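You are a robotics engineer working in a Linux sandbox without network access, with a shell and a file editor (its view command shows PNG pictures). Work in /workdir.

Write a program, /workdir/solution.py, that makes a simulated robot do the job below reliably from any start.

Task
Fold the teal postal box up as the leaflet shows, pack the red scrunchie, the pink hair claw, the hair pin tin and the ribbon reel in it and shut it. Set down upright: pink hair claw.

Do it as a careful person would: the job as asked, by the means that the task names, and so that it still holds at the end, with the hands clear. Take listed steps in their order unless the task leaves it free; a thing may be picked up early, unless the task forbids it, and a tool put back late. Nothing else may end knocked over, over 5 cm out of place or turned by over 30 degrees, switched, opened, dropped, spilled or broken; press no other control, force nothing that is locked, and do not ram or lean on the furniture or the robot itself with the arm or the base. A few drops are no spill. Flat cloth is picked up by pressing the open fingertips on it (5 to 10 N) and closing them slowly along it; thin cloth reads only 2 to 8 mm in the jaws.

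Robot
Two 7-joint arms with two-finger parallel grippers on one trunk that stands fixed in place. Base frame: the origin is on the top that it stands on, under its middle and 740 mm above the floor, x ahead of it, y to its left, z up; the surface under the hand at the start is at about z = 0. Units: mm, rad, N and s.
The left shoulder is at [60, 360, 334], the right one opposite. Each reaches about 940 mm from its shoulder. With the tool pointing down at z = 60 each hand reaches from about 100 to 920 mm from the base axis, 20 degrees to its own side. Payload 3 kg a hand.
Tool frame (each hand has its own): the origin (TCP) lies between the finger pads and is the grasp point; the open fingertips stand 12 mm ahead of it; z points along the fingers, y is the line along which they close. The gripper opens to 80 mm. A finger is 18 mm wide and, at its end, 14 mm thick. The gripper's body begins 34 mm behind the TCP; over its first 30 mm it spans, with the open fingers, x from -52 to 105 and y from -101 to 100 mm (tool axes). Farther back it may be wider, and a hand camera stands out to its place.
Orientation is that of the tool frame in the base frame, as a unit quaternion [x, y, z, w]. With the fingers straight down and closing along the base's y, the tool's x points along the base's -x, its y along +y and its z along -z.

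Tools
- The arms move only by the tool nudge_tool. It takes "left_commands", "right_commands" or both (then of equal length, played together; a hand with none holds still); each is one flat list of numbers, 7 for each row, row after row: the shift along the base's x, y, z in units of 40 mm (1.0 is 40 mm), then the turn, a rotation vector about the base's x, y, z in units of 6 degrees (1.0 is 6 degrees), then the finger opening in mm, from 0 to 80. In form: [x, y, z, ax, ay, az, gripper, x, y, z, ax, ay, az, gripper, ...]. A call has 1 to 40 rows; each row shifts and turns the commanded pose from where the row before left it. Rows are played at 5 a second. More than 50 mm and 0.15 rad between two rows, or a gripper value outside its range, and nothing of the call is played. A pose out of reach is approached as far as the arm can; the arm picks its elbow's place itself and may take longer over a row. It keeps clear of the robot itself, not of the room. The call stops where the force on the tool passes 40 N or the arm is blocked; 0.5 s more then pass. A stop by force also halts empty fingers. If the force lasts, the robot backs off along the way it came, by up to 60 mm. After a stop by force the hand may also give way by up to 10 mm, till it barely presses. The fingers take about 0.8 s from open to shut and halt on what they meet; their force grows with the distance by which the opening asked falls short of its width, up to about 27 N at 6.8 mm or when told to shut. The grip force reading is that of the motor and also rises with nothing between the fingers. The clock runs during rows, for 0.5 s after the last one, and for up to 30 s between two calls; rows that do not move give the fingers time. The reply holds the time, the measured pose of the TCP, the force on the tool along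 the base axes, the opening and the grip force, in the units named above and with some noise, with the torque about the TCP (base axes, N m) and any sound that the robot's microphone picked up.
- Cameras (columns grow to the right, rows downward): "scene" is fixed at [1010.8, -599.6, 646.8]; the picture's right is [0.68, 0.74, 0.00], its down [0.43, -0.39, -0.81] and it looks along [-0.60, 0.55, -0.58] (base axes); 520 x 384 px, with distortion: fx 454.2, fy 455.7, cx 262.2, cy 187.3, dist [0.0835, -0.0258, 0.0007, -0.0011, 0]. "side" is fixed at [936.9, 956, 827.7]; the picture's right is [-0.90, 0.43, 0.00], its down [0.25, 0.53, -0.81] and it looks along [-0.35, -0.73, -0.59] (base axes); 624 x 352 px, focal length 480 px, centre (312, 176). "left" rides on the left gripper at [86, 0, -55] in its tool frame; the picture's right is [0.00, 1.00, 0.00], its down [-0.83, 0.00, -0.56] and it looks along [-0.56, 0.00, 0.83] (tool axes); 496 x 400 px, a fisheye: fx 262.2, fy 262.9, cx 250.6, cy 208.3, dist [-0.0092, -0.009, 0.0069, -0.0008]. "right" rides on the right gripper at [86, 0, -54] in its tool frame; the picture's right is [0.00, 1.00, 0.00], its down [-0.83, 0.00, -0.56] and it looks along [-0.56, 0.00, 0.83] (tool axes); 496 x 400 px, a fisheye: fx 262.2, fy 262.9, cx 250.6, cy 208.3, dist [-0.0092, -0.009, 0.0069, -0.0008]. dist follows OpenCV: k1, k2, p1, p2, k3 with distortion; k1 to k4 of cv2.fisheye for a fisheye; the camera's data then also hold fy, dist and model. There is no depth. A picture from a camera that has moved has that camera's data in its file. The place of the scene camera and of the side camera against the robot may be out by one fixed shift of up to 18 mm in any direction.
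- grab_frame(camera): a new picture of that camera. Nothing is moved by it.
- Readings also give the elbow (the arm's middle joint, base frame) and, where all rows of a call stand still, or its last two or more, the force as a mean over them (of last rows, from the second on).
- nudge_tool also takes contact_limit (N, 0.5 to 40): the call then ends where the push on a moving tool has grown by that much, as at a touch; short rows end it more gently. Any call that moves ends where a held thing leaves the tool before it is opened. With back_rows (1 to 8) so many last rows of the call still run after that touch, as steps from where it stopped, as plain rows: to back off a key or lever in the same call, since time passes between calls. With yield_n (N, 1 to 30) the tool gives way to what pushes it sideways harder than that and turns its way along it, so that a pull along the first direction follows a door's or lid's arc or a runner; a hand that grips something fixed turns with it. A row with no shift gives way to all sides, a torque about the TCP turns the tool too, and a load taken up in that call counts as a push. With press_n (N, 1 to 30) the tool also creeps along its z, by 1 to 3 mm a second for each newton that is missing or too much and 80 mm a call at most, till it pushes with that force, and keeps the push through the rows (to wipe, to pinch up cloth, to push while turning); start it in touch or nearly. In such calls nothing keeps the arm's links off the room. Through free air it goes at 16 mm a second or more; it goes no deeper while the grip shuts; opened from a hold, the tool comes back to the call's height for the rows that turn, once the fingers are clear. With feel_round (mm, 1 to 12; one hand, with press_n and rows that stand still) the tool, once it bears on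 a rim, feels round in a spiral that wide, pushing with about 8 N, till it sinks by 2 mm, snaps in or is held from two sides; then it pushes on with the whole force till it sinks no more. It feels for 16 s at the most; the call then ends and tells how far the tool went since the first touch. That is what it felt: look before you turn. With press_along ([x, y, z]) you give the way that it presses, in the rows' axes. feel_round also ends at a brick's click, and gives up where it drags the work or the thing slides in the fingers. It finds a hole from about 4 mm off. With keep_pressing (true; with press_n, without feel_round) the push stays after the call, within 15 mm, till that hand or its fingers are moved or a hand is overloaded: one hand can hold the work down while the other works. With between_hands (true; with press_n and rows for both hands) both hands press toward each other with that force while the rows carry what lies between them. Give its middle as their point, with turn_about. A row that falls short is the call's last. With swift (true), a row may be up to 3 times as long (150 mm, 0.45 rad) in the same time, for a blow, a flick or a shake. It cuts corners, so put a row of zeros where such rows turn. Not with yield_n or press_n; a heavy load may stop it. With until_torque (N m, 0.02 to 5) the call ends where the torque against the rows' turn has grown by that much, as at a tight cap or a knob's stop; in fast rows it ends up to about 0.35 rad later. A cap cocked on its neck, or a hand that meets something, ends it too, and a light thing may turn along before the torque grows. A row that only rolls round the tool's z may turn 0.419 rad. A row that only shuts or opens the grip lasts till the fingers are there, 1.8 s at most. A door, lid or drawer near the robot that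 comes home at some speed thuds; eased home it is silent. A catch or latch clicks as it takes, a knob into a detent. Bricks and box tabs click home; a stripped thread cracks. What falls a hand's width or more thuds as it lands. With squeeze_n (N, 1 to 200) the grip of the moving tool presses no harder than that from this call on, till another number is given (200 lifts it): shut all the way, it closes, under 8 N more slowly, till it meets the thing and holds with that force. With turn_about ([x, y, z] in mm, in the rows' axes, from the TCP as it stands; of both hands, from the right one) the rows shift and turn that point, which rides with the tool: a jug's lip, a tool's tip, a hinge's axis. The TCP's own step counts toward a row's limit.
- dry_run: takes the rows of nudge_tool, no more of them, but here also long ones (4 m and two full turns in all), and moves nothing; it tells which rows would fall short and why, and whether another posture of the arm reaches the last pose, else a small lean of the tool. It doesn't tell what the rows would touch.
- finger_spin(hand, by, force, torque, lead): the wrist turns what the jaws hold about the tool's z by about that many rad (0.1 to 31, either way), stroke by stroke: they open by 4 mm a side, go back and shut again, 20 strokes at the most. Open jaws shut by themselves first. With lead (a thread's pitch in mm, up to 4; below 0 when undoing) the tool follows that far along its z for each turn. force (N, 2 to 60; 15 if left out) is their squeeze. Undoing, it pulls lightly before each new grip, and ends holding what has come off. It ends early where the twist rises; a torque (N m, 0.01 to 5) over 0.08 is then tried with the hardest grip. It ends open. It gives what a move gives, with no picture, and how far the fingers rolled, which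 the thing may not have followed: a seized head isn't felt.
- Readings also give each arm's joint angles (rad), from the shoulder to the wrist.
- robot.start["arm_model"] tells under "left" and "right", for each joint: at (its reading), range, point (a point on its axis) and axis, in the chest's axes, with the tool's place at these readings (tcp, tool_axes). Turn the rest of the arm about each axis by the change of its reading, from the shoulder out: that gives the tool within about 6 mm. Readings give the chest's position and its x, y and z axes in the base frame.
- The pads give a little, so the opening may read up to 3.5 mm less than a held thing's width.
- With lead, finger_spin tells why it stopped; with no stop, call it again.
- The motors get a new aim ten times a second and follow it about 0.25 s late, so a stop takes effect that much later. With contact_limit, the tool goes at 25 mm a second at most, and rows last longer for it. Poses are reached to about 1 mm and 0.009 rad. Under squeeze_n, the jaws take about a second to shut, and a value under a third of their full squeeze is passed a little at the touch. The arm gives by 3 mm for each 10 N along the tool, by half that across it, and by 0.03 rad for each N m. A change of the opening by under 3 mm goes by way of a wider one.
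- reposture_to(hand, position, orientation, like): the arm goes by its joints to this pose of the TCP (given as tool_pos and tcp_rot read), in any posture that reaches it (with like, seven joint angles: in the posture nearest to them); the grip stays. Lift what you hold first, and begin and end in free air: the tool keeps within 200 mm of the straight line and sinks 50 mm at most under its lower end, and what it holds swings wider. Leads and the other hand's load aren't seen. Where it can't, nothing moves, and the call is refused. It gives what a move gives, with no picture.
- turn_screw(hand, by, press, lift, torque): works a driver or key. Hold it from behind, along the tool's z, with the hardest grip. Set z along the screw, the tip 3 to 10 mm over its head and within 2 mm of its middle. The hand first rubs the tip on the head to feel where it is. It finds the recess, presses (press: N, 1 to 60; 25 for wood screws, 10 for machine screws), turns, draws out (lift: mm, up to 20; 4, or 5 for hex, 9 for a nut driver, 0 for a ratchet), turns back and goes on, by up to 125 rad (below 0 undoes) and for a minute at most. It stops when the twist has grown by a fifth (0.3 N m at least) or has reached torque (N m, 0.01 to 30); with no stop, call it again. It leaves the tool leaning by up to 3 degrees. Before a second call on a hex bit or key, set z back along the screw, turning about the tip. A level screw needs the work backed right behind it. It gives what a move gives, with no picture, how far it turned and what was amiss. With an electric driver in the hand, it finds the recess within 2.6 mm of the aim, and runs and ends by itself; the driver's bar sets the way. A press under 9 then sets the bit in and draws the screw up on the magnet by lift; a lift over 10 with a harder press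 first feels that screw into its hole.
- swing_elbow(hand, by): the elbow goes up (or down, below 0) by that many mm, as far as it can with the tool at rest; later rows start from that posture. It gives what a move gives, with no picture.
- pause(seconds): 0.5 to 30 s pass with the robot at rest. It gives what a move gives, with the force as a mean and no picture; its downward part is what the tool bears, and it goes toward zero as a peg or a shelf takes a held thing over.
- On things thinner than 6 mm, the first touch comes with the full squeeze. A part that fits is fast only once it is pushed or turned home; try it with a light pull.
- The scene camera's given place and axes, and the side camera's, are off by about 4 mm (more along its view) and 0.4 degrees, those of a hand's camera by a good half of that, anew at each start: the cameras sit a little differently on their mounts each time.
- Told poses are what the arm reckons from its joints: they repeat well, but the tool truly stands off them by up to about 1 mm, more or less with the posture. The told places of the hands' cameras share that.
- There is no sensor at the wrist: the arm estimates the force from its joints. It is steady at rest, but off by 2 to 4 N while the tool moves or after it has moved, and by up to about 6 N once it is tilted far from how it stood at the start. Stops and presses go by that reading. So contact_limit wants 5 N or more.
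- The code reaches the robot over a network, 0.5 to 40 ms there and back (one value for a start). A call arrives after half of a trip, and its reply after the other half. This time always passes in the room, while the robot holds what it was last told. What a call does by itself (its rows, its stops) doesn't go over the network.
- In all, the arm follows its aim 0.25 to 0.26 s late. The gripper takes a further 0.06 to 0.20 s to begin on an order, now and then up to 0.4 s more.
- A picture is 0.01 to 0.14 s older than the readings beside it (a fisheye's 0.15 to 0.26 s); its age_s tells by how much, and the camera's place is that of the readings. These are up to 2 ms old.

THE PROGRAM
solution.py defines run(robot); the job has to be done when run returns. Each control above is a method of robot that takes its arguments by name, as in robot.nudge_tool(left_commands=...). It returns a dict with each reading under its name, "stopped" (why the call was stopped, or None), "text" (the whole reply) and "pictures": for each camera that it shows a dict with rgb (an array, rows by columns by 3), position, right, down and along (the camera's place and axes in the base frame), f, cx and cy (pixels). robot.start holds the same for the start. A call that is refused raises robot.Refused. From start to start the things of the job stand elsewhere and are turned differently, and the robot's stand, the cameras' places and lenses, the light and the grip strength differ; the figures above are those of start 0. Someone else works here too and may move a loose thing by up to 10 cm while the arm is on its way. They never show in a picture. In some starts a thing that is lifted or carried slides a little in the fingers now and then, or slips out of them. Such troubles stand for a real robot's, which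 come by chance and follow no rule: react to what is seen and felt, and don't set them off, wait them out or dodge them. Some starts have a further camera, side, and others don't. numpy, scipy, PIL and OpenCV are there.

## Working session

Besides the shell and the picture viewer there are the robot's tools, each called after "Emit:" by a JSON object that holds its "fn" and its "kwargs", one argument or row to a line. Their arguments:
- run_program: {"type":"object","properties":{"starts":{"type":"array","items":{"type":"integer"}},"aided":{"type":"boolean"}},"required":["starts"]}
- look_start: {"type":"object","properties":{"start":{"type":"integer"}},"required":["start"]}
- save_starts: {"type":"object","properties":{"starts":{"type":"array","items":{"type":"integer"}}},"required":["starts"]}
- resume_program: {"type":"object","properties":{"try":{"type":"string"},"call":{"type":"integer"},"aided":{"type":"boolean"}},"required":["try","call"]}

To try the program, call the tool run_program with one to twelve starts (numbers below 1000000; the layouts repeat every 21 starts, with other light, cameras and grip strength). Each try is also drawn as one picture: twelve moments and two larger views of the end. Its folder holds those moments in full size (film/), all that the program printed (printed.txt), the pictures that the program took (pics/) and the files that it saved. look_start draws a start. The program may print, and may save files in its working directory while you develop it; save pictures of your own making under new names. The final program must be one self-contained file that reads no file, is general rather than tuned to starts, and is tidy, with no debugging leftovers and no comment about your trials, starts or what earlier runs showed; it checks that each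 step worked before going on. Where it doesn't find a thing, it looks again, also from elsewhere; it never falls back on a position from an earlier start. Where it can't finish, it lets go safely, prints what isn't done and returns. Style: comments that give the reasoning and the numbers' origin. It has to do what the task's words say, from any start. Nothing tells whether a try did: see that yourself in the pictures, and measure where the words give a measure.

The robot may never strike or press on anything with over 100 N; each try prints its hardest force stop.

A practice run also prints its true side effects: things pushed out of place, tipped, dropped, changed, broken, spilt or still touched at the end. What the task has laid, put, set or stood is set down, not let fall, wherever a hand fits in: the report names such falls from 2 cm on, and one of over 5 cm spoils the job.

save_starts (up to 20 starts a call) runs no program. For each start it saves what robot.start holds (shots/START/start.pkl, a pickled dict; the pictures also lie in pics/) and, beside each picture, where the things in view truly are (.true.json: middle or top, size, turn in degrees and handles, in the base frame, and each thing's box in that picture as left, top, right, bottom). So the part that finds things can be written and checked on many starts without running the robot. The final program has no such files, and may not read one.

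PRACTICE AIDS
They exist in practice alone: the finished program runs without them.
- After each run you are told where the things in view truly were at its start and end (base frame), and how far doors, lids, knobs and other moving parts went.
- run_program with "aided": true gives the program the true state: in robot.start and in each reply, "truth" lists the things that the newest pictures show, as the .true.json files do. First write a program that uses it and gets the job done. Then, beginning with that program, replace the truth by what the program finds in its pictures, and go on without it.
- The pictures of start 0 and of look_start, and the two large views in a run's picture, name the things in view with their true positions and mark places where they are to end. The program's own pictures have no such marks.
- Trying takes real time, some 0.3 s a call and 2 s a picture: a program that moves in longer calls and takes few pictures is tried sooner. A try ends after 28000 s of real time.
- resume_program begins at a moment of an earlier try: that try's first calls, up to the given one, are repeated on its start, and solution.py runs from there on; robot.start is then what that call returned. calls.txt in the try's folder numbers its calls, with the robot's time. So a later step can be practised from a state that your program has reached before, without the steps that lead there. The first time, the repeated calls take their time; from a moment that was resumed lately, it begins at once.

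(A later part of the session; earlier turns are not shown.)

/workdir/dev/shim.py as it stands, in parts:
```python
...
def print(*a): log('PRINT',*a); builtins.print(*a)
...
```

View /workdir/tmp/a.png

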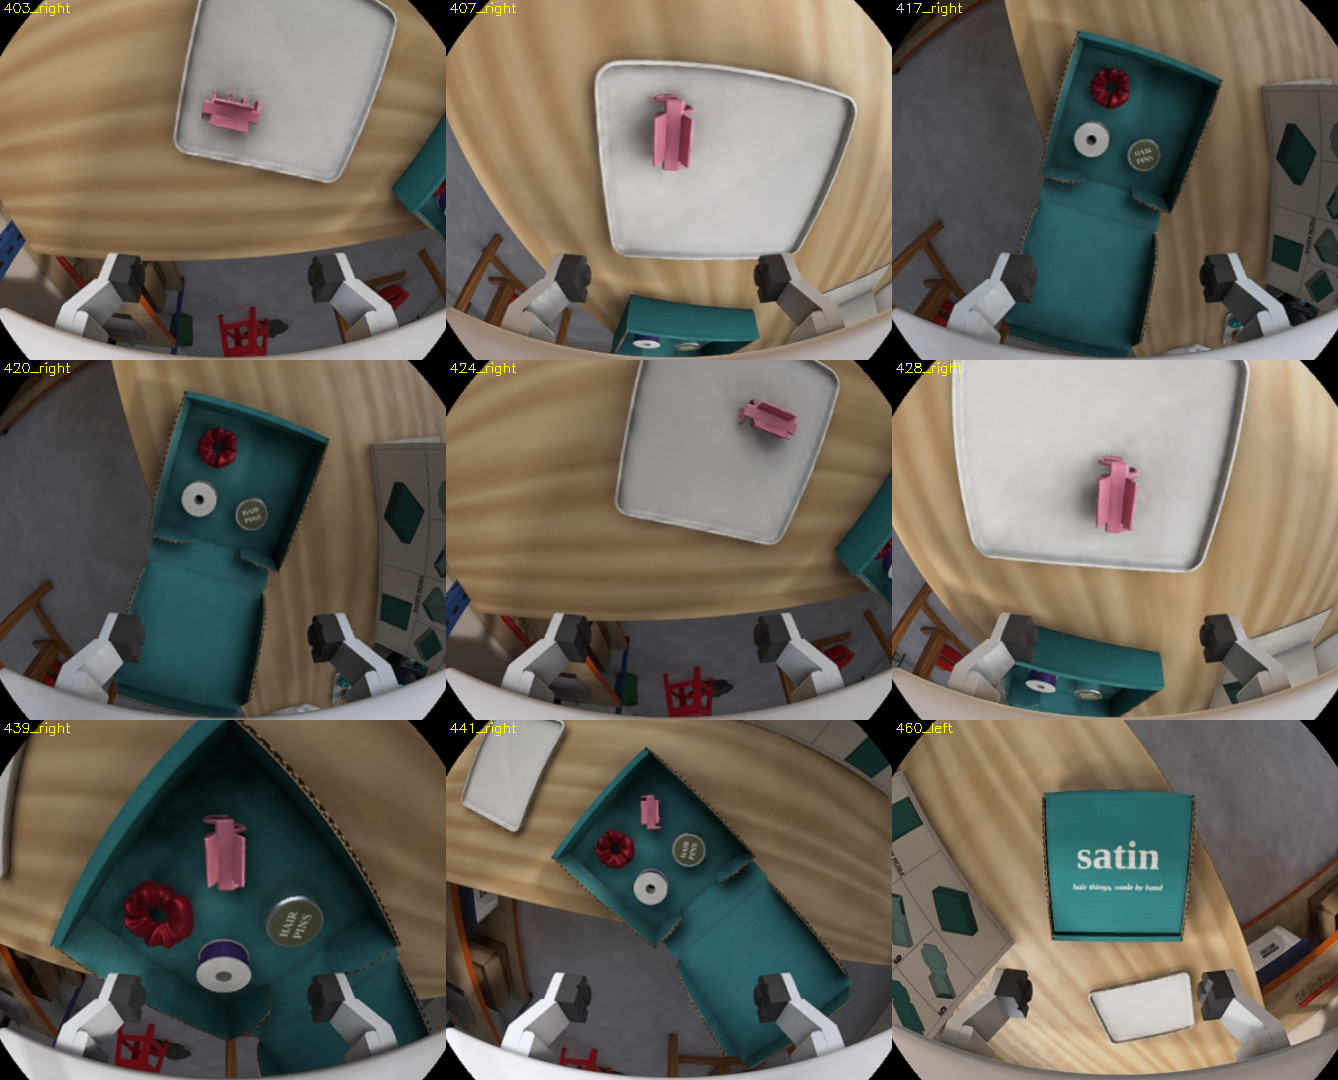

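```bash
cd /workdir && cat src/80_run.py; for s in 107_start212 108_start226; do ls runs/$s/pics | grep png | tail -22| tr '\n' ' '; echo; done
```

```text
def plan(job):
    """The steps in their order, each as (what it does, method, arguments)."""
    job.survey()
    home, (place, stand) = job.leaflet, job.work_place()
    job.plan_packing(job.lid_place(place))
    drawn_up = ("moving the lid into reach", job.tow, job.lid_place(place))
    steps = [
        ("moving the flat box into reach", job.bring_blank, place),
        ("measuring the flat box", job.calibrate),
        ("raising the far side", job.raise_side, FAR),
        ("raising the near side", job.raise_side, NEAR),
        ("folding the front ears", job.fold_ears, FRONT),
        ("folding the back ears", job.fold_ears, BACK),
        ("rolling the front wall", job.roll_front),
        drawn_up,
        ("folding the near wing", job.fold_wing, NEAR),
        drawn_up,
        ("folding the far wing", job.fold_wing, FAR),
        ("folding the flap", job.fold_flap),
        ("raising the back wall", job.raise_back),
    ]
    if place.skew:
        # To shut the lid, each arm has to come from its own end of the box. With the lid off the table, the box
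        # has room to turn by 33 degrees before the leaflet.
        square = BoxFrame(place.place((6 - 26 * place.skew, -80, 0)), place.heading - 33 * place.skew * place.mirror)
        steps.append(("turning the box square to the robot", job.tow, square))
    steps += [(f"packing the {name}", job.pack, name) for name in GOODS]
    steps += [("counting the goods", job.count_goods), ("shutting the lid", job.shut)]
    if stand:
        steps = [("standing the leaflet aside", job.carry_leaflet, stand), *steps,
                 ("moving the box from the leaflet's place", job.clear_place, home),
                 ("putting the leaflet back", job.carry_leaflet, home)]
    return steps


def run(robot):
    job, steps = Packer(robot), [("finding the things, folding, packing and shutting the box",)]
    try:
        steps = plan(job)
        while steps:
            job.insist(*steps[0])
            steps.pop(0)
        print("The box is folded, packed and shut.")
    except (Unfinished, Halted, robot.Refused) as reason:
        job.let_go()
        print(f"Stopped: {reason}. Not done: {'; '.join(step[0] for step in steps)}.")
387_right.png 391_right.png 401_right.png 403_right.png 407_right.png 411_right.png 422_right.png 424_right.png 428_right.png 441_right.png 458_right.png 463_right.png 473_right.png 475_right.png 491_right.png 493_right.png 495_left.png 502_left.png 511_left.png 512_right.png 514_left.png 515_right.png 
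386_right.png 388_right.png 392_right.png 396_right.png 406_right.png 408_right.png 413_right.png 418_right.png 429_right.png 431_right.png 436_right.png 440_right.png 451_right.png 453_right.png 470_right.png 472_right.png 474_right.png 483_right.png 492_left.png 493_right.png 495_left.png 496_right.png 
```

```bash
cd /workdir && cat > dev/ends.py <<'E'
import sys,glob,cv2,numpy as np
# ends.py run-prefix...: for each unaided try, the last look into the box and the look at the shut box
ims=[]
for p in sys.argv[1:]:
  for run in sorted(glob.glob(f'/workdir/runs/{p}*')):
    f=sorted(glob.glob(run+'/pics/*.png'),key=lambda s:int(s.split('/')[-1].split('_')[0])); n=[int(s.split('/')[-1].split('_')[0]) for s in f]
    k=[i for i in range(len(n)-1) if n[i+1]-n[i]>=15][-1]
    for j in (k,min(k+2,len(f)-1)):
        im=cv2.imread(f[j])[0:300,100:400]; im=cv2.resize(im,(250,250),interpolation=cv2.INTER_AREA)
        cv2.putText(im,run.split('start')[-1]+' '+f[j].split('/')[-1][:-4],(3,12),0,0.45,(0,255,255),1); ims.append(im)
cols=6; out=np.zeros((250*-(-len(ims)//cols),250*cols,3),np.uint8)
for k,i in enumerate(ims): out[k//cols*250:k//cols*250+250,k%cols*250:k%cols*250+250]=i
cv2.imwrite('/workdir/tmp/a.png',out); print(out.shape)
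E
python3 dev/ends.py 107 108
```

```text
(1750, 1500, 3)
```

View /workdir/tmp/a.png

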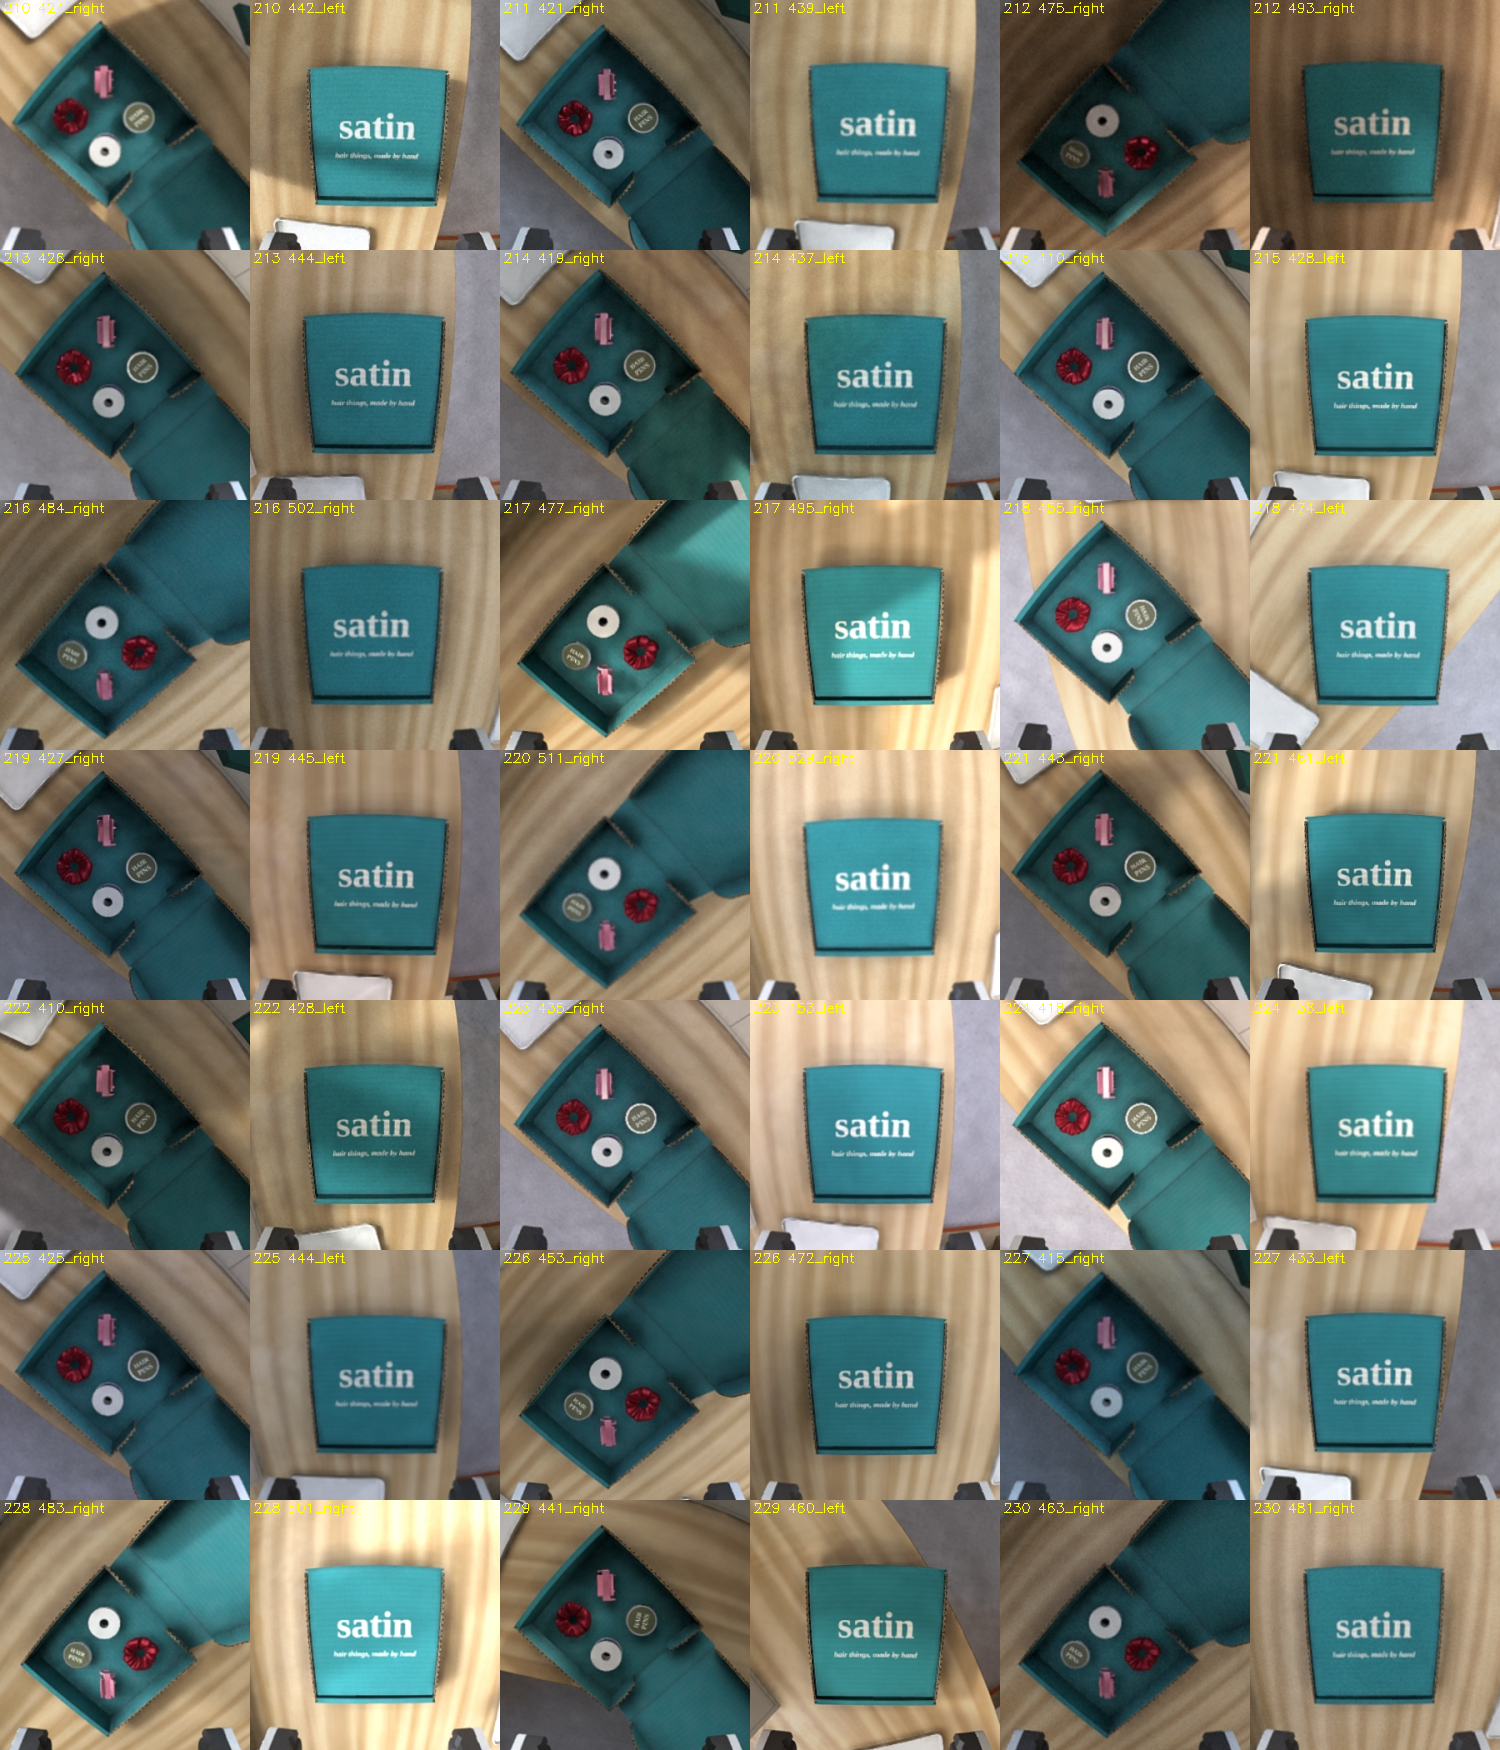

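Emit:
{"fn": "run_program", "kwargs": {
  "starts": [4201,13007,27314,58001,77777,104729,250013,333334,481516,612345,790001,999983]
}}

```text
start 4201: the program ran to its end; ended at 824 s after 385 calls; force stops 0; side effects: none; picture: runs/109_start4201/film.png
truly, at the start (base frame, mm): teal postal box middle [465.0, 89.0, 2.0], turned -25.0 degrees; red scrunchie middle [494.0, -219.0, 14.0], its own corners [[517.0, -236.0, 14.0], [514.0, -199.0, 13.0], [471.0, -201.0, 13.0], [471.0, -235.0, 14.0]], 71% lying open; teal postal box inside top [466.0, 90.0, 3.0], turned -25.0 degrees; pink hair claw middle [494.0, -301.0, 19.0], turned 89.0 degrees; hair pin tin middle [404.0, -300.0, 14.0], turned 89.0 degrees; ribbon reel middle [404.0, -218.0, 15.0], turned 89.0 degrees; teal postal box right side middle [571.0, 40.0, 2.0], turned to 0.0 degrees (shut 90.0, open 0.0); teal postal box right front ear middle [519.0, -71.0, 2.0], turned to -0.0 degrees (shut 90.0, open 0.0); teal postal box right back ear middle [621.0, 149.0, 2.0], turned to 0.0 degrees (shut 90.0, open 0.0); teal postal box front wall middle [414.0, -21.0, 2.0], turned to -0.0 degrees (shut 90.0, open 0.0); teal postal box wall top middle [402.0, -47.0, 2.0], turned to -0.0 degrees (shut 90.0, open 0.0); teal postal box inner wall middle [391.0, -71.0, 2.0], turned to 0.0 degrees (shut 90.0, open 0.0); teal postal box back wall middle [516.0, 199.0, 2.0], turned to -0.0 degrees (shut 90.0, open 0.0); order tray middle [449.0, -260.0, 6.0], turned 89.0 degrees; teal postal box left side middle [360.0, 138.0, 2.0], turned to 0.0 degrees (shut 90.0, open 0.0); teal postal box left front ear middle [308.0, 27.0, 2.0], turned to -0.0 degrees (shut 90.0, open 0.0)
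truly, at the end (base frame, mm): teal postal box middle [509.0, -7.0, 2.0], turned 2.0 degrees; red scrunchie middle [550.0, -50.0, 12.0], its own corners [[572.0, -34.0, 13.0], [537.0, -25.0, 12.0], [527.0, -68.0, 12.0], [559.0, -77.0, 12.0]], 72% lying open; teal postal box inside top [509.0, -6.0, 3.0], turned 2.0 degrees; pink hair claw middle [477.0, -49.0, 18.0], turned 46.0 degrees; hair pin tin middle [471.0, 25.0, 13.0], turned 177.0 degrees; ribbon reel middle [545.0, 28.0, 14.0], turned 77.0 degrees; teal postal box lid middle [509.0, -1.0, 47.0], turned to 93.5 degrees (shut 90.0, open 0.0); teal postal box wall top middle [513.0, -101.0, 51.0], turned to 85.4 degrees (shut 90.0, open 0.0); teal postal box left lid wing middle [423.0, -7.0, 28.0], turned to 93.6 degrees (shut 90.0, open 0.0); teal postal box right lid wing middle [595.0, -1.0, 28.0], turned to 92.8 degrees (shut 90.0, open 0.0); teal postal box inner wall middle [513.0, -97.0, 27.0], turned to 93.7 degrees (shut 90.0, open 0.0); teal postal box lid flap middle [512.0, -93.0, 24.0], turned to 86.4 degrees (shut 90.0, open 0.0); teal postal box left side middle [418.0, -11.0, 26.0], turned to 89.6 degrees (shut 90.0, open 0.0); teal postal box right side middle [601.0, -4.0, 26.0], turned to 89.6 degrees (shut 90.0, open 0.0); teal postal box front wall middle [513.0, -104.0, 26.0], turned to 89.4 degrees (shut 90.0, open 0.0); teal postal box back wall middle [506.0, 90.0, 26.0], turned to 88.5 degrees (shut 90.0, open 0.0)
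truly, parts that move: teal postal box right side turns from 90 (shut) to 0 (open) degrees: 0 at the start, 0 to 140 on the way, 89.6 at the end; teal postal box right front ear turns from 90 (shut) to 0 (open) degrees: -0 at the start, -11.4 to 147.5 on the way, 89.6 at the end; teal postal box right back ear turns from 90 (shut) to 0 (open) degrees: 0 at the start, -11.3 to 161.4 on the way, 93.2 at the end; teal postal box front wall turns from 90 (shut) to 0 (open) degrees: -0 at the start, -1.9 to 90.6 on the way, 89.4 at the end; teal postal box wall top turns from 90 (shut) to 0 (open) degrees: -0 at the start, -0.2 to 87.6 on the way, 85.4 at the end; teal postal box inner wall turns from 90 (shut) to 0 (open) degrees: 0 at the start, 0 to 122.6 on the way, 93.7 at the end; teal postal box back wall turns from 90 (shut) to 0 (open) degrees: -0 at the start, -0.8 to 88.5 on the way, 88.5 at the end; teal postal box left side turns from 90 (shut) to 0 (open) degrees: 0 at the start, 0 to 138.8 on the way, 89.6 at the end
The box is folded, packed and shut.

start 13007: the program ran to its end; ended at 880 s after 417 calls; force stops 4, the hardest at 40 N; side effects: none; picture: runs/109_start13007/film.png
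truly, at the start (base frame, mm): teal postal box middle [536.0, 65.0, 2.0], turned -48.0 degrees; red scrunchie middle [340.0, -91.0, 14.0], its own corners [[344.0, -119.0, 14.0], [368.0, -91.0, 13.0], [336.0, -62.0, 13.0], [312.0, -87.0, 14.0]], 70% lying open; teal postal box inside top [537.0, 66.0, 3.0], turned -48.0 degrees; pink hair claw middle [282.0, -149.0, 19.0], turned 45.0 degrees; hair pin tin middle [219.0, -86.0, 14.0], turned 45.0 degrees; ribbon reel middle [276.0, -28.0, 15.0], turned 45.0 degrees; teal postal box left back ear middle [549.0, 232.0, 2.0], turned to 0.0 degrees (shut 90.0, open 0.0); teal postal box back wall middle [626.0, 146.0, 2.0], turned to -0.0 degrees (shut 90.0, open 0.0); teal postal box left lid wing middle [645.0, 305.0, 2.0], turned to 0.0 degrees (shut 90.0, open 0.0); teal postal box left side middle [459.0, 152.0, 2.0], turned to 0.0 degrees (shut 90.0, open 0.0); teal postal box lid middle [713.0, 223.0, 2.0], turned to 0.0 degrees (shut 90.0, open 0.0); teal postal box right front ear middle [522.0, -103.0, 2.0], turned to -0.0 degrees (shut 90.0, open 0.0); teal postal box right back ear middle [703.0, 59.0, 2.0], turned to 0.0 degrees (shut 90.0, open 0.0); box leaflet middle [331.0, 375.0, 133.0], turned 49.0 degrees; teal postal box right lid wing middle [786.0, 146.0, 2.0], turned to 0.0 degrees (shut 90.0, open 0.0); teal postal box right side middle [613.0, -21.0, 2.0], turned to -0.0 degrees (shut 90.0, open 0.0)
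truly, at the end (base frame, mm): teal postal box middle [522.0, 36.0, 2.0], turned -9.0 degrees; red scrunchie middle [553.0, -12.0, 12.0], its own corners [[572.0, -33.0, 13.0], [576.0, 3.0, 13.0], [533.0, 11.0, 12.0], [528.0, -23.0, 12.0]], 73% lying open; teal postal box inside top [523.0, 38.0, 3.0], turned -9.0 degrees; pink hair claw middle [480.0, 1.0, 18.0], turned 36.0 degrees; hair pin tin middle [493.0, 75.0, 13.0], turned 60.0 degrees; ribbon reel middle [563.0, 63.0, 14.0], turned -9.0 degrees; teal postal box lid middle [523.0, 42.0, 47.0], turned to 94.0 degrees (shut 90.0, open 0.0); teal postal box wall top middle [508.0, -57.0, 51.0], turned to 89.6 degrees (shut 90.0, open 0.0); teal postal box right lid wing middle [608.0, 27.0, 28.0], turned to 92.6 degrees (shut 90.0, open 0.0); teal postal box left lid wing middle [438.0, 53.0, 28.0], turned to 94.4 degrees (shut 90.0, open 0.0); teal postal box inner wall middle [509.0, -53.0, 26.0], turned to 89.6 degrees (shut 90.0, open 0.0); teal postal box lid flap middle [509.0, -48.0, 24.0], turned to 85.8 degrees (shut 90.0, open 0.0); teal postal box right side middle [613.0, 22.0, 26.0], turned to 89.7 degrees (shut 90.0, open 0.0); teal postal box left side middle [432.0, 50.0, 26.0], turned to 90.0 degrees (shut 90.0, open 0.0); teal postal box front wall middle [508.0, -60.0, 26.0], turned to 89.4 degrees (shut 90.0, open 0.0); teal postal box back wall middle [537.0, 132.0, 26.0], turned to 88.1 degrees (shut 90.0, open 0.0)
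truly, parts that move: teal postal box left back ear turns from 90 (shut) to 0 (open) degrees: 0 at the start, -6.5 to 161.3 on the way, 93.4 at the end; teal postal box back wall turns from 90 (shut) to 0 (open) degrees: -0 at the start, -1.6 to 88.1 on the way, 88.1 at the end; teal postal box left lid wing turns from 90 (shut) to 0 (open) degrees: 0 at the start, 0 to 158.4 on the way, 94.4 at the end; teal postal box left side turns from 90 (shut) to 0 (open) degrees: 0 at the start, 0 to 137.7 on the way, 90 at the end; teal postal box lid turns from 90 (shut) to 0 (open) degrees: 0 at the start, 0 to 94 on the way, 94 at the end; teal postal box right front ear turns from 90 (shut) to 0 (open) degrees: -0 at the start, -14.3 to 147.9 on the way, 89.6 at the end; teal postal box right back ear turns from 90 (shut) to 0 (open) degrees: 0 at the start, -14.3 to 162.6 on the way, 93.9 at the end; teal postal box right lid wing turns from 90 (shut) to 0 (open) degrees: 0 at the start, 0 to 155.5 on the way, 92.6 at the end
packing the hair pin tin: the fingers closed on nothing
The box is folded, packed and shut.

start 27314: the program ran to its end; ended at 827 s after 386 calls; force stops 0; side effects: none; picture: runs/109_start27314/film.png
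truly, at the start (base frame, mm): teal postal box middle [496.0, 85.0, 2.0], turned 2.0 degrees; red scrunchie middle [487.0, -220.0, 14.0], its own corners [[510.0, -236.0, 14.0], [506.0, -200.0, 13.0], [462.0, -203.0, 13.0], [464.0, -237.0, 14.0]], 73% lying open; teal postal box inside top [496.0, 87.0, 3.0], turned 2.0 degrees; pink hair claw middle [489.0, -302.0, 19.0], turned 92.0 degrees; hair pin tin middle [399.0, -305.0, 14.0], turned 92.0 degrees; ribbon reel middle [397.0, -223.0, 15.0], turned 92.0 degrees; order tray middle [443.0, -262.0, 6.0], turned 92.0 degrees; teal postal box front wall middle [499.0, -36.0, 2.0], turned to -0.0 degrees (shut 90.0, open 0.0); teal postal box right front ear middle [615.0, -34.0, 2.0], turned to -0.0 degrees (shut 90.0, open 0.0); teal postal box wall top middle [500.0, -64.0, 2.0], turned to -0.0 degrees (shut 90.0, open 0.0); teal postal box right side middle [612.0, 89.0, 2.0], turned to 0.0 degrees (shut 90.0, open 0.0); teal postal box inner wall middle [500.0, -91.0, 2.0], turned to 0.0 degrees (shut 90.0, open 0.0); teal postal box left front ear middle [383.0, -40.0, 2.0], turned to -0.0 degrees (shut 90.0, open 0.0); teal postal box left side middle [379.0, 82.0, 2.0], turned to 0.0 degrees (shut 90.0, open 0.0); teal postal box back wall middle [492.0, 207.0, 2.0], turned to -0.0 degrees (shut 90.0, open 0.0); teal postal box right back ear middle [608.0, 209.0, 2.0], turned to 0.0 degrees (shut 90.0, open 0.0)
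truly, at the end (base frame, mm): teal postal box middle [545.0, 5.0, 2.0], turned 8.0 degrees; red scrunchie middle [591.0, -33.0, 12.0], its own corners [[610.0, -13.0, 13.0], [574.0, -11.0, 12.0], [571.0, -55.0, 12.0], [605.0, -58.0, 12.0]], 72% lying open; teal postal box inside top [545.0, 7.0, 3.0], turned 8.0 degrees; pink hair claw middle [519.0, -39.0, 18.0], turned 53.0 degrees; hair pin tin middle [505.0, 35.0, 13.0], turned -175.0 degrees; ribbon reel middle [577.0, 45.0, 14.0], turned 84.0 degrees; teal postal box lid middle [544.0, 12.0, 49.0], turned to 93.2 degrees (shut 90.0, open 0.0); teal postal box wall top middle [557.0, -87.0, 51.0], turned to 89.6 degrees (shut 90.0, open 0.0); teal postal box right lid wing middle [629.0, 21.0, 29.0], turned to 93.5 degrees (shut 90.0, open 0.0); teal postal box lid flap middle [556.0, -79.0, 27.0], turned to 86.6 degrees (shut 90.0, open 0.0); teal postal box left lid wing middle [459.0, -3.0, 29.0], turned to 93.8 degrees (shut 90.0, open 0.0); teal postal box inner wall middle [557.0, -84.0, 26.0], turned to 89.6 degrees (shut 90.0, open 0.0); teal postal box right side middle [636.0, 18.0, 26.0], turned to 89.7 degrees (shut 90.0, open 0.0); teal postal box front wall middle [558.0, -91.0, 26.0], turned to 89.4 degrees (shut 90.0, open 0.0); teal postal box left side middle [455.0, -7.0, 26.0], turned to 91.3 degrees (shut 90.0, open 0.0); teal postal box back wall middle [532.0, 102.0, 26.0], turned to 88.0 degrees (shut 90.0, open 0.0)
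truly, parts that move: teal postal box front wall turns from 90 (shut) to 0 (open) degrees: -0 at the start, -0 to 90.5 on the way, 89.4 at the end; teal postal box right front ear turns from 90 (shut) to 0 (open) degrees: -0 at the start, -8.6 to 147.8 on the way, 89.6 at the end; teal postal box wall top turns from 90 (shut) to 0 (open) degrees: -0 at the start, -0.3 to 97.9 on the way, 89.6 at the end; teal postal box right side turns from 90 (shut) to 0 (open) degrees: 0 at the start, 0 to 138.7 on the way, 89.7 at the end; teal postal box inner wall turns from 90 (shut) to 0 (open) degrees: 0 at the start, 0 to 110.3 on the way, 89.6 at the end; teal postal box left front ear turns from 90 (shut) to 0 (open) degrees: -0 at the start, -0.9 to 147.4 on the way, 89.6 at the end; teal postal box left side turns from 90 (shut) to 0 (open) degrees: 0 at the start, 0 to 137.1 on the way, 91.3 at the end; teal postal box back wall turns from 90 (shut) to 0 (open) degrees: -0 at the start, -0.7 to 88 on the way, 88 at the end
The box is folded, packed and shut.

start 58001: the program ran to its end; ended at 1007 s after 497 calls; force stops 1, the hardest at 40 N; side effects: none; picture: runs/109_start58001/film.png
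truly, at the start (base frame, mm): teal postal box middle [117.0, -178.0, 2.0], turned 164.0 degrees; red scrunchie middle [104.0, 136.0, 14.0], its own corners [[83.0, 155.0, 14.0], [82.0, 118.0, 13.0], [125.0, 115.0, 13.0], [129.0, 149.0, 14.0]], 73% lying open; teal postal box inside top [117.0, -179.0, 3.0], turned 164.0 degrees; pink hair claw middle [114.0, 217.0, 19.0], turned -97.0 degrees; hair pin tin middle [203.0, 206.0, 14.0], turned -97.0 degrees; ribbon reel middle [193.0, 125.0, 15.0], turned -97.0 degrees; box leaflet middle [502.0, -61.0, 133.0], turned -97.0 degrees; teal postal box left front ear middle [262.0, -91.0, 2.0], turned to -0.0 degrees (shut 90.0, open 0.0); teal postal box inner wall middle [165.0, -8.0, 2.0], turned to 0.0 degrees (shut 90.0, open 0.0); teal postal box wall top middle [157.0, -34.0, 2.0], turned to -0.0 degrees (shut 90.0, open 0.0); teal postal box left side middle [229.0, -209.0, 2.0], turned to 0.0 degrees (shut 90.0, open 0.0); teal postal box front wall middle [150.0, -61.0, 2.0], turned to -0.0 degrees (shut 90.0, open 0.0); order tray middle [154.0, 171.0, 6.0], turned -97.0 degrees
truly, at the end (base frame, mm): teal postal box middle [251.0, -50.0, 2.0], turned -180.0 degrees; red scrunchie middle [213.0, -86.0, 12.0], its own corners [[232.0, -65.0, 13.0], [195.0, -65.0, 13.0], [193.0, -108.0, 12.0], [227.0, -110.0, 13.0]], 71% lying open; teal postal box inside top [251.0, -52.0, 3.0], turned -180.0 degrees; pink hair claw middle [216.0, -9.0, 18.0], turned -45.0 degrees; hair pin tin middle [286.0, -9.0, 13.0], turned -172.0 degrees; ribbon reel middle [286.0, -81.0, 14.0], turned -81.0 degrees; box leaflet middle [500.0, -53.0, 133.0], turned -98.0 degrees
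truly, parts that move: teal postal box left front ear turns from 90 (shut) to 0 (open) degrees: -0 at the start, -17.3 to 147.8 on the way, 89.6 at the end; teal postal box inner wall turns from 90 (shut) to 0 (open) degrees: 0 at the start, 0 to 109.5 on the way, 89.9 at the end; teal postal box wall top turns from 90 (shut) to 0 (open) degrees: -0 at the start, -0.3 to 97.4 on the way, 89.3 at the end; teal postal box left side turns from 90 (shut) to 0 (open) degrees: 0 at the start, -0.1 to 142.3 on the way, 89.7 at the end; teal postal box front wall turns from 90 (shut) to 0 (open) degrees: -0 at the start, -0.9 to 90.5 on the way, 89.4 at the end; teal postal box left back ear turns from 90 (shut) to 0 (open) degrees: 0 at the start, -17.3 to 161.3 on the way, 92.4 at the end; teal postal box back wall turns from 90 (shut) to 0 (open) degrees: -0 at the start, -0.7 to 87.9 on the way, 87.9 at the end; teal postal box right side turns from 90 (shut) to 0 (open) degrees: 0 at the start, 0 to 139.4 on the way, 89.7 at the end
moving the flat box into reach: stopped in row 8 (right hand): the force on the tool passed its limit at 40 N (the readings are from after the stop); the commanded pose is now the measured one
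packing the pink hair claw: the arm can: row 1 (row 1: the arm would meet the robot's body; short by 4.0 mm and 0.0 rad)
The box is folded, packed and shut.

start 77777: the program ran to its end; ended at 812 s after 373 calls; force stops 0; side effects: none; picture: runs/109_start77777/film.png
truly, at the start (base frame, mm): teal postal box middle [496.0, 85.0, 2.0], turned 2.0 degrees; red scrunchie middle [487.0, -220.0, 14.0], its own corners [[510.0, -236.0, 14.0], [506.0, -200.0, 13.0], [462.0, -204.0, 13.0], [464.0, -237.0, 14.0]], 73% lying open; teal postal box inside top [496.0, 87.0, 3.0], turned 2.0 degrees; pink hair claw middle [489.0, -302.0, 19.0], turned 92.0 degrees; hair pin tin middle [399.0, -305.0, 14.0], turned 92.0 degrees; ribbon reel middle [397.0, -223.0, 15.0], turned 92.0 degrees; order tray middle [443.0, -263.0, 6.0], turned 92.0 degrees; teal postal box right side middle [612.0, 88.0, 2.0], turned to 0.0 degrees (shut 90.0, open 0.0); teal postal box right front ear middle [615.0, -34.0, 2.0], turned to -0.0 degrees (shut 90.0, open 0.0); teal postal box right back ear middle [608.0, 209.0, 2.0], turned to 0.0 degrees (shut 90.0, open 0.0); teal postal box front wall middle [499.0, -36.0, 2.0], turned to -0.0 degrees (shut 90.0, open 0.0); teal postal box wall top middle [500.0, -64.0, 2.0], turned to -0.0 degrees (shut 90.0, open 0.0); teal postal box inner wall middle [500.0, -91.0, 2.0], turned to 0.0 degrees (shut 90.0, open 0.0); teal postal box back wall middle [492.0, 206.0, 2.0], turned to -0.0 degrees (shut 90.0, open 0.0); teal postal box left side middle [379.0, 82.0, 2.0], turned to 0.0 degrees (shut 90.0, open 0.0); teal postal box right lid wing middle [595.0, 328.0, 2.0], turned to 0.0 degrees (shut 90.0, open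 0.0)
truly, at the end (base frame, mm): teal postal box middle [546.0, 1.0, 2.0], turned 7.0 degrees; red scrunchie middle [587.0, -39.0, 12.0], its own corners [[606.0, -19.0, 13.0], [570.0, -17.0, 12.0], [567.0, -61.0, 12.0], [601.0, -64.0, 12.0]], 70% lying open; teal postal box inside top [546.0, 2.0, 3.0], turned 7.0 degrees; pink hair claw middle [516.0, -45.0, 18.0], turned 51.0 degrees; hair pin tin middle [507.0, 29.0, 13.0], turned -177.0 degrees; ribbon reel middle [581.0, 40.0, 14.0], turned 76.0 degrees; teal postal box lid middle [546.0, 7.0, 47.0], turned to 93.9 degrees (shut 90.0, open 0.0); teal postal box wall top middle [557.0, -92.0, 51.0], turned to 85.8 degrees (shut 90.0, open 0.0); teal postal box left lid wing middle [462.0, -5.0, 28.0], turned to 96.4 degrees (shut 90.0, open 0.0); teal postal box right lid wing middle [631.0, 14.0, 28.0], turned to 93.2 degrees (shut 90.0, open 0.0); teal postal box inner wall middle [557.0, -89.0, 27.0], turned to 93.4 degrees (shut 90.0, open 0.0); teal postal box lid flap middle [556.0, -84.0, 24.0], turned to 86.0 degrees (shut 90.0, open 0.0); teal postal box front wall middle [558.0, -96.0, 26.0], turned to 89.4 degrees (shut 90.0, open 0.0); teal postal box left side middle [456.0, -10.0, 26.0], turned to 90.1 degrees (shut 90.0, open 0.0); teal postal box right side middle [637.0, 11.0, 26.0], turned to 89.7 degrees (shut 90.0, open 0.0); teal postal box back wall middle [535.0, 97.0, 26.0], turned to 88.1 degrees (shut 90.0, open 0.0)
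truly, parts that move: teal postal box right side turns from 90 (shut) to 0 (open) degrees: 0 at the start, 0 to 141.5 on the way, 89.7 at the end; teal postal box right front ear turns from 90 (shut) to 0 (open) degrees: -0 at the start, -14.5 to 146.9 on the way, 89.6 at the end; teal postal box right back ear turns from 90 (shut) to 0 (open) degrees: 0 at the start, -14.5 to 161.8 on the way, 92.5 at the end; teal postal box front wall turns from 90 (shut) to 0 (open) degrees: -0 at the start, -0.1 to 90.6 on the way, 89.4 at the end; teal postal box wall top turns from 90 (shut) to 0 (open) degrees: -0 at the start, -0.4 to 88 on the way, 85.8 at the end; teal postal box inner wall turns from 90 (shut) to 0 (open) degrees: 0 at the start, 0 to 127.1 on the way, 93.4 at the end; teal postal box back wall turns from 90 (shut) to 0 (open) degrees: -0 at the start, -0.8 to 88.1 on the way, 88.1 at the end; teal postal box left side turns from 90 (shut) to 0 (open) degrees: 0 at the start, 0 to 137.9 on the way, 90.1 at the end
The box is folded, packed and shut.

start 104729: the program ran to its end; ended at 998 s after 477 calls; force stops 1, the hardest at 40 N; side effects: none; picture: runs/109_start104729/film.png
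truly, at the start (base frame, mm): teal postal box middle [70.0, -178.0, 2.0], turned 177.0 degrees; red scrunchie middle [102.0, 140.0, 14.0], its own corners [[78.0, 154.0, 14.0], [85.0, 118.0, 13.0], [128.0, 125.0, 13.0], [123.0, 159.0, 14.0]], 71% lying open; teal postal box inside top [70.0, -179.0, 3.0], turned 177.0 degrees; pink hair claw middle [93.0, 221.0, 19.0], turned -83.0 degrees; hair pin tin middle [182.0, 232.0, 14.0], turned -83.0 degrees; ribbon reel middle [192.0, 150.0, 15.0], turned -83.0 degrees; box leaflet middle [470.0, -99.0, 133.0], turned -98.0 degrees; teal postal box left front ear middle [193.0, -62.0, 2.0], turned to -0.0 degrees (shut 90.0, open 0.0); order tray middle [142.0, 186.0, 6.0], turned -83.0 degrees
truly, at the end (base frame, mm): teal postal box middle [229.0, -25.0, 2.0], turned -180.0 degrees; red scrunchie middle [192.0, -60.0, 12.0], its own corners [[207.0, -36.0, 13.0], [171.0, -42.0, 13.0], [177.0, -86.0, 12.0], [210.0, -81.0, 13.0]], 71% lying open; pink hair claw middle [195.0, 13.0, 18.0], turned -45.0 degrees; hair pin tin middle [265.0, 12.0, 13.0], turned -168.0 degrees; box leaflet middle [471.0, -100.0, 133.0], turned -98.0 degrees
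truly, parts that move: teal postal box left front ear turns from 90 (shut) to 0 (open) degrees: -0 at the start, -13.8 to 147.2 on the way, 89.6 at the end; teal postal box left side turns from 90 (shut) to 0 (open) degrees: 0 at the start, -0.1 to 141.2 on the way, 90 at the end; teal postal box left back ear turns from 90 (shut) to 0 (open) degrees: 0 at the start, -13.7 to 161.4 on the way, 89.4 at the end; teal postal box back wall turns from 90 (shut) to 0 (open) degrees: -0 at the start, -0.7 to 87.6 on the way, 87.6 at the end; teal postal box front wall turns from 90 (shut) to 0 (open) degrees: -0 at the start, -0.1 to 90.6 on the way, 89.4 at the end; teal postal box wall top turns from 90 (shut) to 0 (open) degrees: -0 at the start, -0.3 to 97.9 on the way, 89.9 at the end; teal postal box inner wall turns from 90 (shut) to 0 (open) degrees: 0 at the start, 0 to 110.1 on the way, 89.3 at the end; teal postal box left lid wing turns from 90 (shut) to 0 (open) degrees: 0 at the start, 0 to 156.8 on the way, 93.4 at the end
folding the near wing: stopped in row 2 (right hand): the force on the tool passed its limit at 40 N (the readings are from after the stop); the commanded pose is now the measured one
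The box is folded, packed and shut.

start 250013: the program ran to its end; ended at 815 s after 384 calls; force stops 0; side effects: none; picture: runs/109_start250013/film.png
truly, at the start (base frame, mm): teal postal box middle [536.0, 65.0, 2.0], turned -48.0 degrees; red scrunchie middle [340.0, -91.0, 14.0], its own corners [[344.0, -119.0, 14.0], [368.0, -91.0, 13.0], [336.0, -62.0, 13.0], [312.0, -87.0, 14.0]], 70% lying open; teal postal box inside top [537.0, 66.0, 3.0], turned -48.0 degrees; pink hair claw middle [282.0, -149.0, 19.0], turned 45.0 degrees; hair pin tin middle [218.0, -86.0, 14.0], turned 45.0 degrees; ribbon reel middle [276.0, -28.0, 15.0], turned 45.0 degrees; teal postal box left back ear middle [549.0, 232.0, 2.0], turned to 0.0 degrees (shut 90.0, open 0.0); teal postal box left lid wing middle [645.0, 305.0, 2.0], turned to 0.0 degrees (shut 90.0, open 0.0); teal postal box back wall middle [626.0, 146.0, 2.0], turned to -0.0 degrees (shut 90.0, open 0.0); teal postal box lid middle [713.0, 223.0, 2.0], turned to 0.0 degrees (shut 90.0, open 0.0); teal postal box right front ear middle [522.0, -103.0, 2.0], turned to -0.0 degrees (shut 90.0, open 0.0); teal postal box left side middle [459.0, 152.0, 2.0], turned to 0.0 degrees (shut 90.0, open 0.0); teal postal box lid flap middle [796.0, 297.0, 2.0], turned to 0.0 degrees (shut 90.0, open 0.0); teal postal box right lid wing middle [786.0, 146.0, 2.0], turned to 0.0 degrees (shut 90.0, open 0.0); teal postal box right back ear middle [703.0, 59.0, 2.0], turned to 0.0 degrees (shut 90.0, open 0.0); teal postal box inner wall middle [404.0, -52.0, 2.0], turned to 0.0 degrees (shut 90.0, open 0.0)
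truly, at the end (base frame, mm): teal postal box middle [523.0, 36.0, 2.0], turned -9.0 degrees; red scrunchie middle [554.0, -11.0, 12.0], its own corners [[572.0, -33.0, 13.0], [578.0, 3.0, 13.0], [535.0, 12.0, 12.0], [528.0, -21.0, 13.0]], 70% lying open; teal postal box inside top [524.0, 37.0, 3.0], turned -9.0 degrees; pink hair claw middle [482.0, 3.0, 18.0], turned 36.0 degrees; hair pin tin middle [494.0, 74.0, 13.0], turned 61.0 degrees; ribbon reel middle [562.0, 64.0, 14.0], turned -8.0 degrees; teal postal box lid middle [524.0, 43.0, 48.0], turned to 93.8 degrees (shut 90.0, open 0.0); teal postal box wall top middle [509.0, -57.0, 51.0], turned to 89.8 degrees (shut 90.0, open 0.0); teal postal box left lid wing middle [439.0, 53.0, 29.0], turned to 94.5 degrees (shut 90.0, open 0.0); teal postal box right lid wing middle [609.0, 27.0, 29.0], turned to 94.3 degrees (shut 90.0, open 0.0); teal postal box lid flap middle [510.0, -49.0, 25.0], turned to 86.0 degrees (shut 90.0, open 0.0); teal postal box inner wall middle [510.0, -53.0, 26.0], turned to 89.4 degrees (shut 90.0, open 0.0); teal postal box left side middle [433.0, 50.0, 26.0], turned to 90.7 degrees (shut 90.0, open 0.0); teal postal box front wall middle [509.0, -60.0, 26.0], turned to 89.4 degrees (shut 90.0, open 0.0); teal postal box right side middle [614.0, 22.0, 26.0], turned to 90.1 degrees (shut 90.0, open 0.0); teal postal box back wall middle [538.0, 132.0, 26.0], turned to 87.9 degrees (shut 90.0, open 0.0)
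truly, parts that move: teal postal box left back ear turns from 90 (shut) to 0 (open) degrees: 0 at the start, -9.1 to 162.2 on the way, 93 at the end; teal postal box left lid wing turns from 90 (shut) to 0 (open) degrees: 0 at the start, 0 to 158.5 on the way, 94.5 at the end; teal postal box back wall turns from 90 (shut) to 0 (open) degrees: -0 at the start, -1.8 to 87.9 on the way, 87.9 at the end; teal postal box lid turns from 90 (shut) to 0 (open) degrees: 0 at the start, 0 to 93.8 on the way, 93.8 at the end; teal postal box right front ear turns from 90 (shut) to 0 (open) degrees: -0 at the start, -13.4 to 148.3 on the way, 89.6 at the end; teal postal box left side turns from 90 (shut) to 0 (open) degrees: 0 at the start, 0 to 139.8 on the way, 90.7 at the end; teal postal box lid flap turns from 90 (shut) to 0 (open) degrees: 0 at the start, 0 to 134.3 on the way, 86 at the end; teal postal box right lid wing turns from 90 (shut) to 0 (open) degrees: 0 at the start, 0 to 158.3 on the way, 94.3 at the end
The box is folded, packed and shut.

start 333334: the program ran to its end; ended at 939 s after 436 calls; force stops 3, the hardest at 40 N; side effects: none; picture: runs/109_start333334/film.png
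truly, at the start (base frame, mm): teal postal box middle [465.0, 89.0, 2.0], turned -25.0 degrees; red scrunchie middle [494.0, -219.0, 14.0], its own corners [[517.0, -236.0, 14.0], [514.0, -199.0, 13.0], [471.0, -201.0, 13.0], [471.0, -235.0, 14.0]], 71% lying open; teal postal box inside top [466.0, 90.0, 3.0], turned -25.0 degrees; pink hair claw middle [494.0, -301.0, 19.0], turned 89.0 degrees; hair pin tin middle [404.0, -300.0, 14.0], turned 89.0 degrees; ribbon reel middle [404.0, -218.0, 15.0], turned 89.0 degrees; teal postal box right front ear middle [519.0, -71.0, 2.0], turned to -0.0 degrees (shut 90.0, open 0.0); teal postal box front wall middle [414.0, -21.0, 2.0], turned to -0.0 degrees (shut 90.0, open 0.0); teal postal box wall top middle [402.0, -47.0, 2.0], turned to -0.0 degrees (shut 90.0, open 0.0); teal postal box right side middle [571.0, 40.0, 2.0], turned to 0.0 degrees (shut 90.0, open 0.0); teal postal box inner wall middle [391.0, -71.0, 2.0], turned to 0.0 degrees (shut 90.0, open 0.0); teal postal box left front ear middle [308.0, 27.0, 2.0], turned to -0.0 degrees (shut 90.0, open 0.0); teal postal box left side middle [360.0, 138.0, 2.0], turned to 0.0 degrees (shut 90.0, open 0.0); teal postal box right back ear middle [621.0, 149.0, 2.0], turned to 0.0 degrees (shut 90.0, open 0.0); teal postal box back wall middle [516.0, 199.0, 2.0], turned to -0.0 degrees (shut 90.0, open 0.0); order tray middle [449.0, -260.0, 6.0], turned 89.0 degrees
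truly, at the end (base frame, mm): teal postal box middle [508.0, -3.0, 2.0], turned 2.0 degrees; red scrunchie middle [547.0, -44.0, 12.0], its own corners [[569.0, -26.0, 13.0], [533.0, -20.0, 12.0], [525.0, -63.0, 12.0], [558.0, -70.0, 12.0]], 70% lying open; teal postal box inside top [508.0, -2.0, 3.0], turned 2.0 degrees; pink hair claw middle [473.0, -44.0, 18.0], turned 47.0 degrees; hair pin tin middle [473.0, 30.0, 13.0], turned 176.0 degrees; ribbon reel middle [543.0, 34.0, 14.0], turned 78.0 degrees; teal postal box lid middle [508.0, 3.0, 47.0], turned to 94.1 degrees (shut 90.0, open 0.0); teal postal box wall top middle [511.0, -97.0, 51.0], turned to 85.6 degrees (shut 90.0, open 0.0); teal postal box right lid wing middle [593.0, 4.0, 28.0], turned to 94.4 degrees (shut 90.0, open 0.0); teal postal box left lid wing middle [422.0, -2.0, 28.0], turned to 94.5 degrees (shut 90.0, open 0.0); teal postal box inner wall middle [511.0, -93.0, 27.0], turned to 93.5 degrees (shut 90.0, open 0.0); teal postal box lid flap middle [511.0, -89.0, 24.0], turned to 85.7 degrees (shut 90.0, open 0.0); teal postal box right side middle [600.0, 0.0, 26.0], turned to 89.8 degrees (shut 90.0, open 0.0); teal postal box left side middle [416.0, -6.0, 26.0], turned to 89.7 degrees (shut 90.0, open 0.0); teal postal box front wall middle [511.0, -100.0, 26.0], turned to 89.4 degrees (shut 90.0, open 0.0); teal postal box back wall middle [505.0, 94.0, 26.0], turned to 88.0 degrees (shut 90.0, open 0.0)
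truly, parts that move: teal postal box right front ear turns from 90 (shut) to 0 (open) degrees: -0 at the start, -20 to 146.9 on the way, 89.6 at the end; teal postal box front wall turns from 90 (shut) to 0 (open) degrees: -0 at the start, -0.1 to 90.6 on the way, 89.4 at the end; teal postal box wall top turns from 90 (shut) to 0 (open) degrees: -0 at the start, -0.3 to 88.3 on the way, 85.6 at the end; teal postal box right side turns from 90 (shut) to 0 (open) degrees: 0 at the start, 0 to 143.3 on the way, 89.8 at the end; teal postal box inner wall turns from 90 (shut) to 0 (open) degrees: 0 at the start, 0 to 123.5 on the way, 93.5 at the end; teal postal box left front ear turns from 90 (shut) to 0 (open) degrees: -0 at the start, -0.6 to 147.5 on the way, 89.6 at the end; teal postal box left side turns from 90 (shut) to 0 (open) degrees: 0 at the start, 0 to 138.5 on the way, 89.7 at the end; teal postal box right back ear turns from 90 (shut) to 0 (open) degrees: 0 at the start, -20 to 162.1 on the way, 92.8 at the end
moving the flat box into reach: stopped in row 14 (right hand): the force on the tool passed its limit at 40 N (the readings are from after the stop); the commanded pose is now the measured one
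raising the near side: stopped in row 2 (right hand): the force on the tool passed its limit at 40 N (the readings are from after the stop); the commanded pose is now the measured one
folding the far wing: stopped in row 11 (right hand): the arm was blocked (hand on something outside); the commanded pose is now the measured one
The box is folded, packed and shut.

start 481516: the program ran to its end; ended at 966 s after 455 calls; force stops 0; side effects: none; picture: runs/109_start481516/film.png
truly, at the start (base frame, mm): teal postal box middle [178.0, -178.0, 2.0], turned 171.0 degrees; red scrunchie middle [98.0, 129.0, 14.0], its own corners [[73.0, 143.0, 14.0], [81.0, 107.0, 13.0], [124.0, 115.0, 13.0], [118.0, 149.0, 14.0]], 72% lying open; teal postal box inside top [178.0, -180.0, 3.0], turned 171.0 degrees; pink hair claw middle [86.0, 211.0, 19.0], turned -82.0 degrees; hair pin tin middle [175.0, 223.0, 14.0], turned -82.0 degrees; ribbon reel middle [187.0, 142.0, 15.0], turned -82.0 degrees; box leaflet middle [484.0, -72.0, 133.0], turned -85.0 degrees; teal postal box left front ear middle [312.0, -76.0, 2.0], turned to -0.0 degrees (shut 90.0, open 0.0); teal postal box left side middle [293.0, -197.0, 2.0], turned to 0.0 degrees (shut 90.0, open 0.0)
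truly, at the end (base frame, mm): teal postal box middle [243.0, -58.0, 2.0], turned -180.0 degrees; red scrunchie middle [202.0, -94.0, 12.0], its own corners [[215.0, -69.0, 13.0], [179.0, -78.0, 13.0], [188.0, -121.0, 12.0], [221.0, -114.0, 13.0]], 72% lying open; teal postal box inside top [243.0, -60.0, 3.0], turned -180.0 degrees; pink hair claw middle [206.0, -16.0, 18.0], turned -45.0 degrees; ribbon reel middle [280.0, -90.0, 14.0], turned -76.0 degrees; box leaflet middle [483.0, -73.0, 133.0], turned -85.0 degrees
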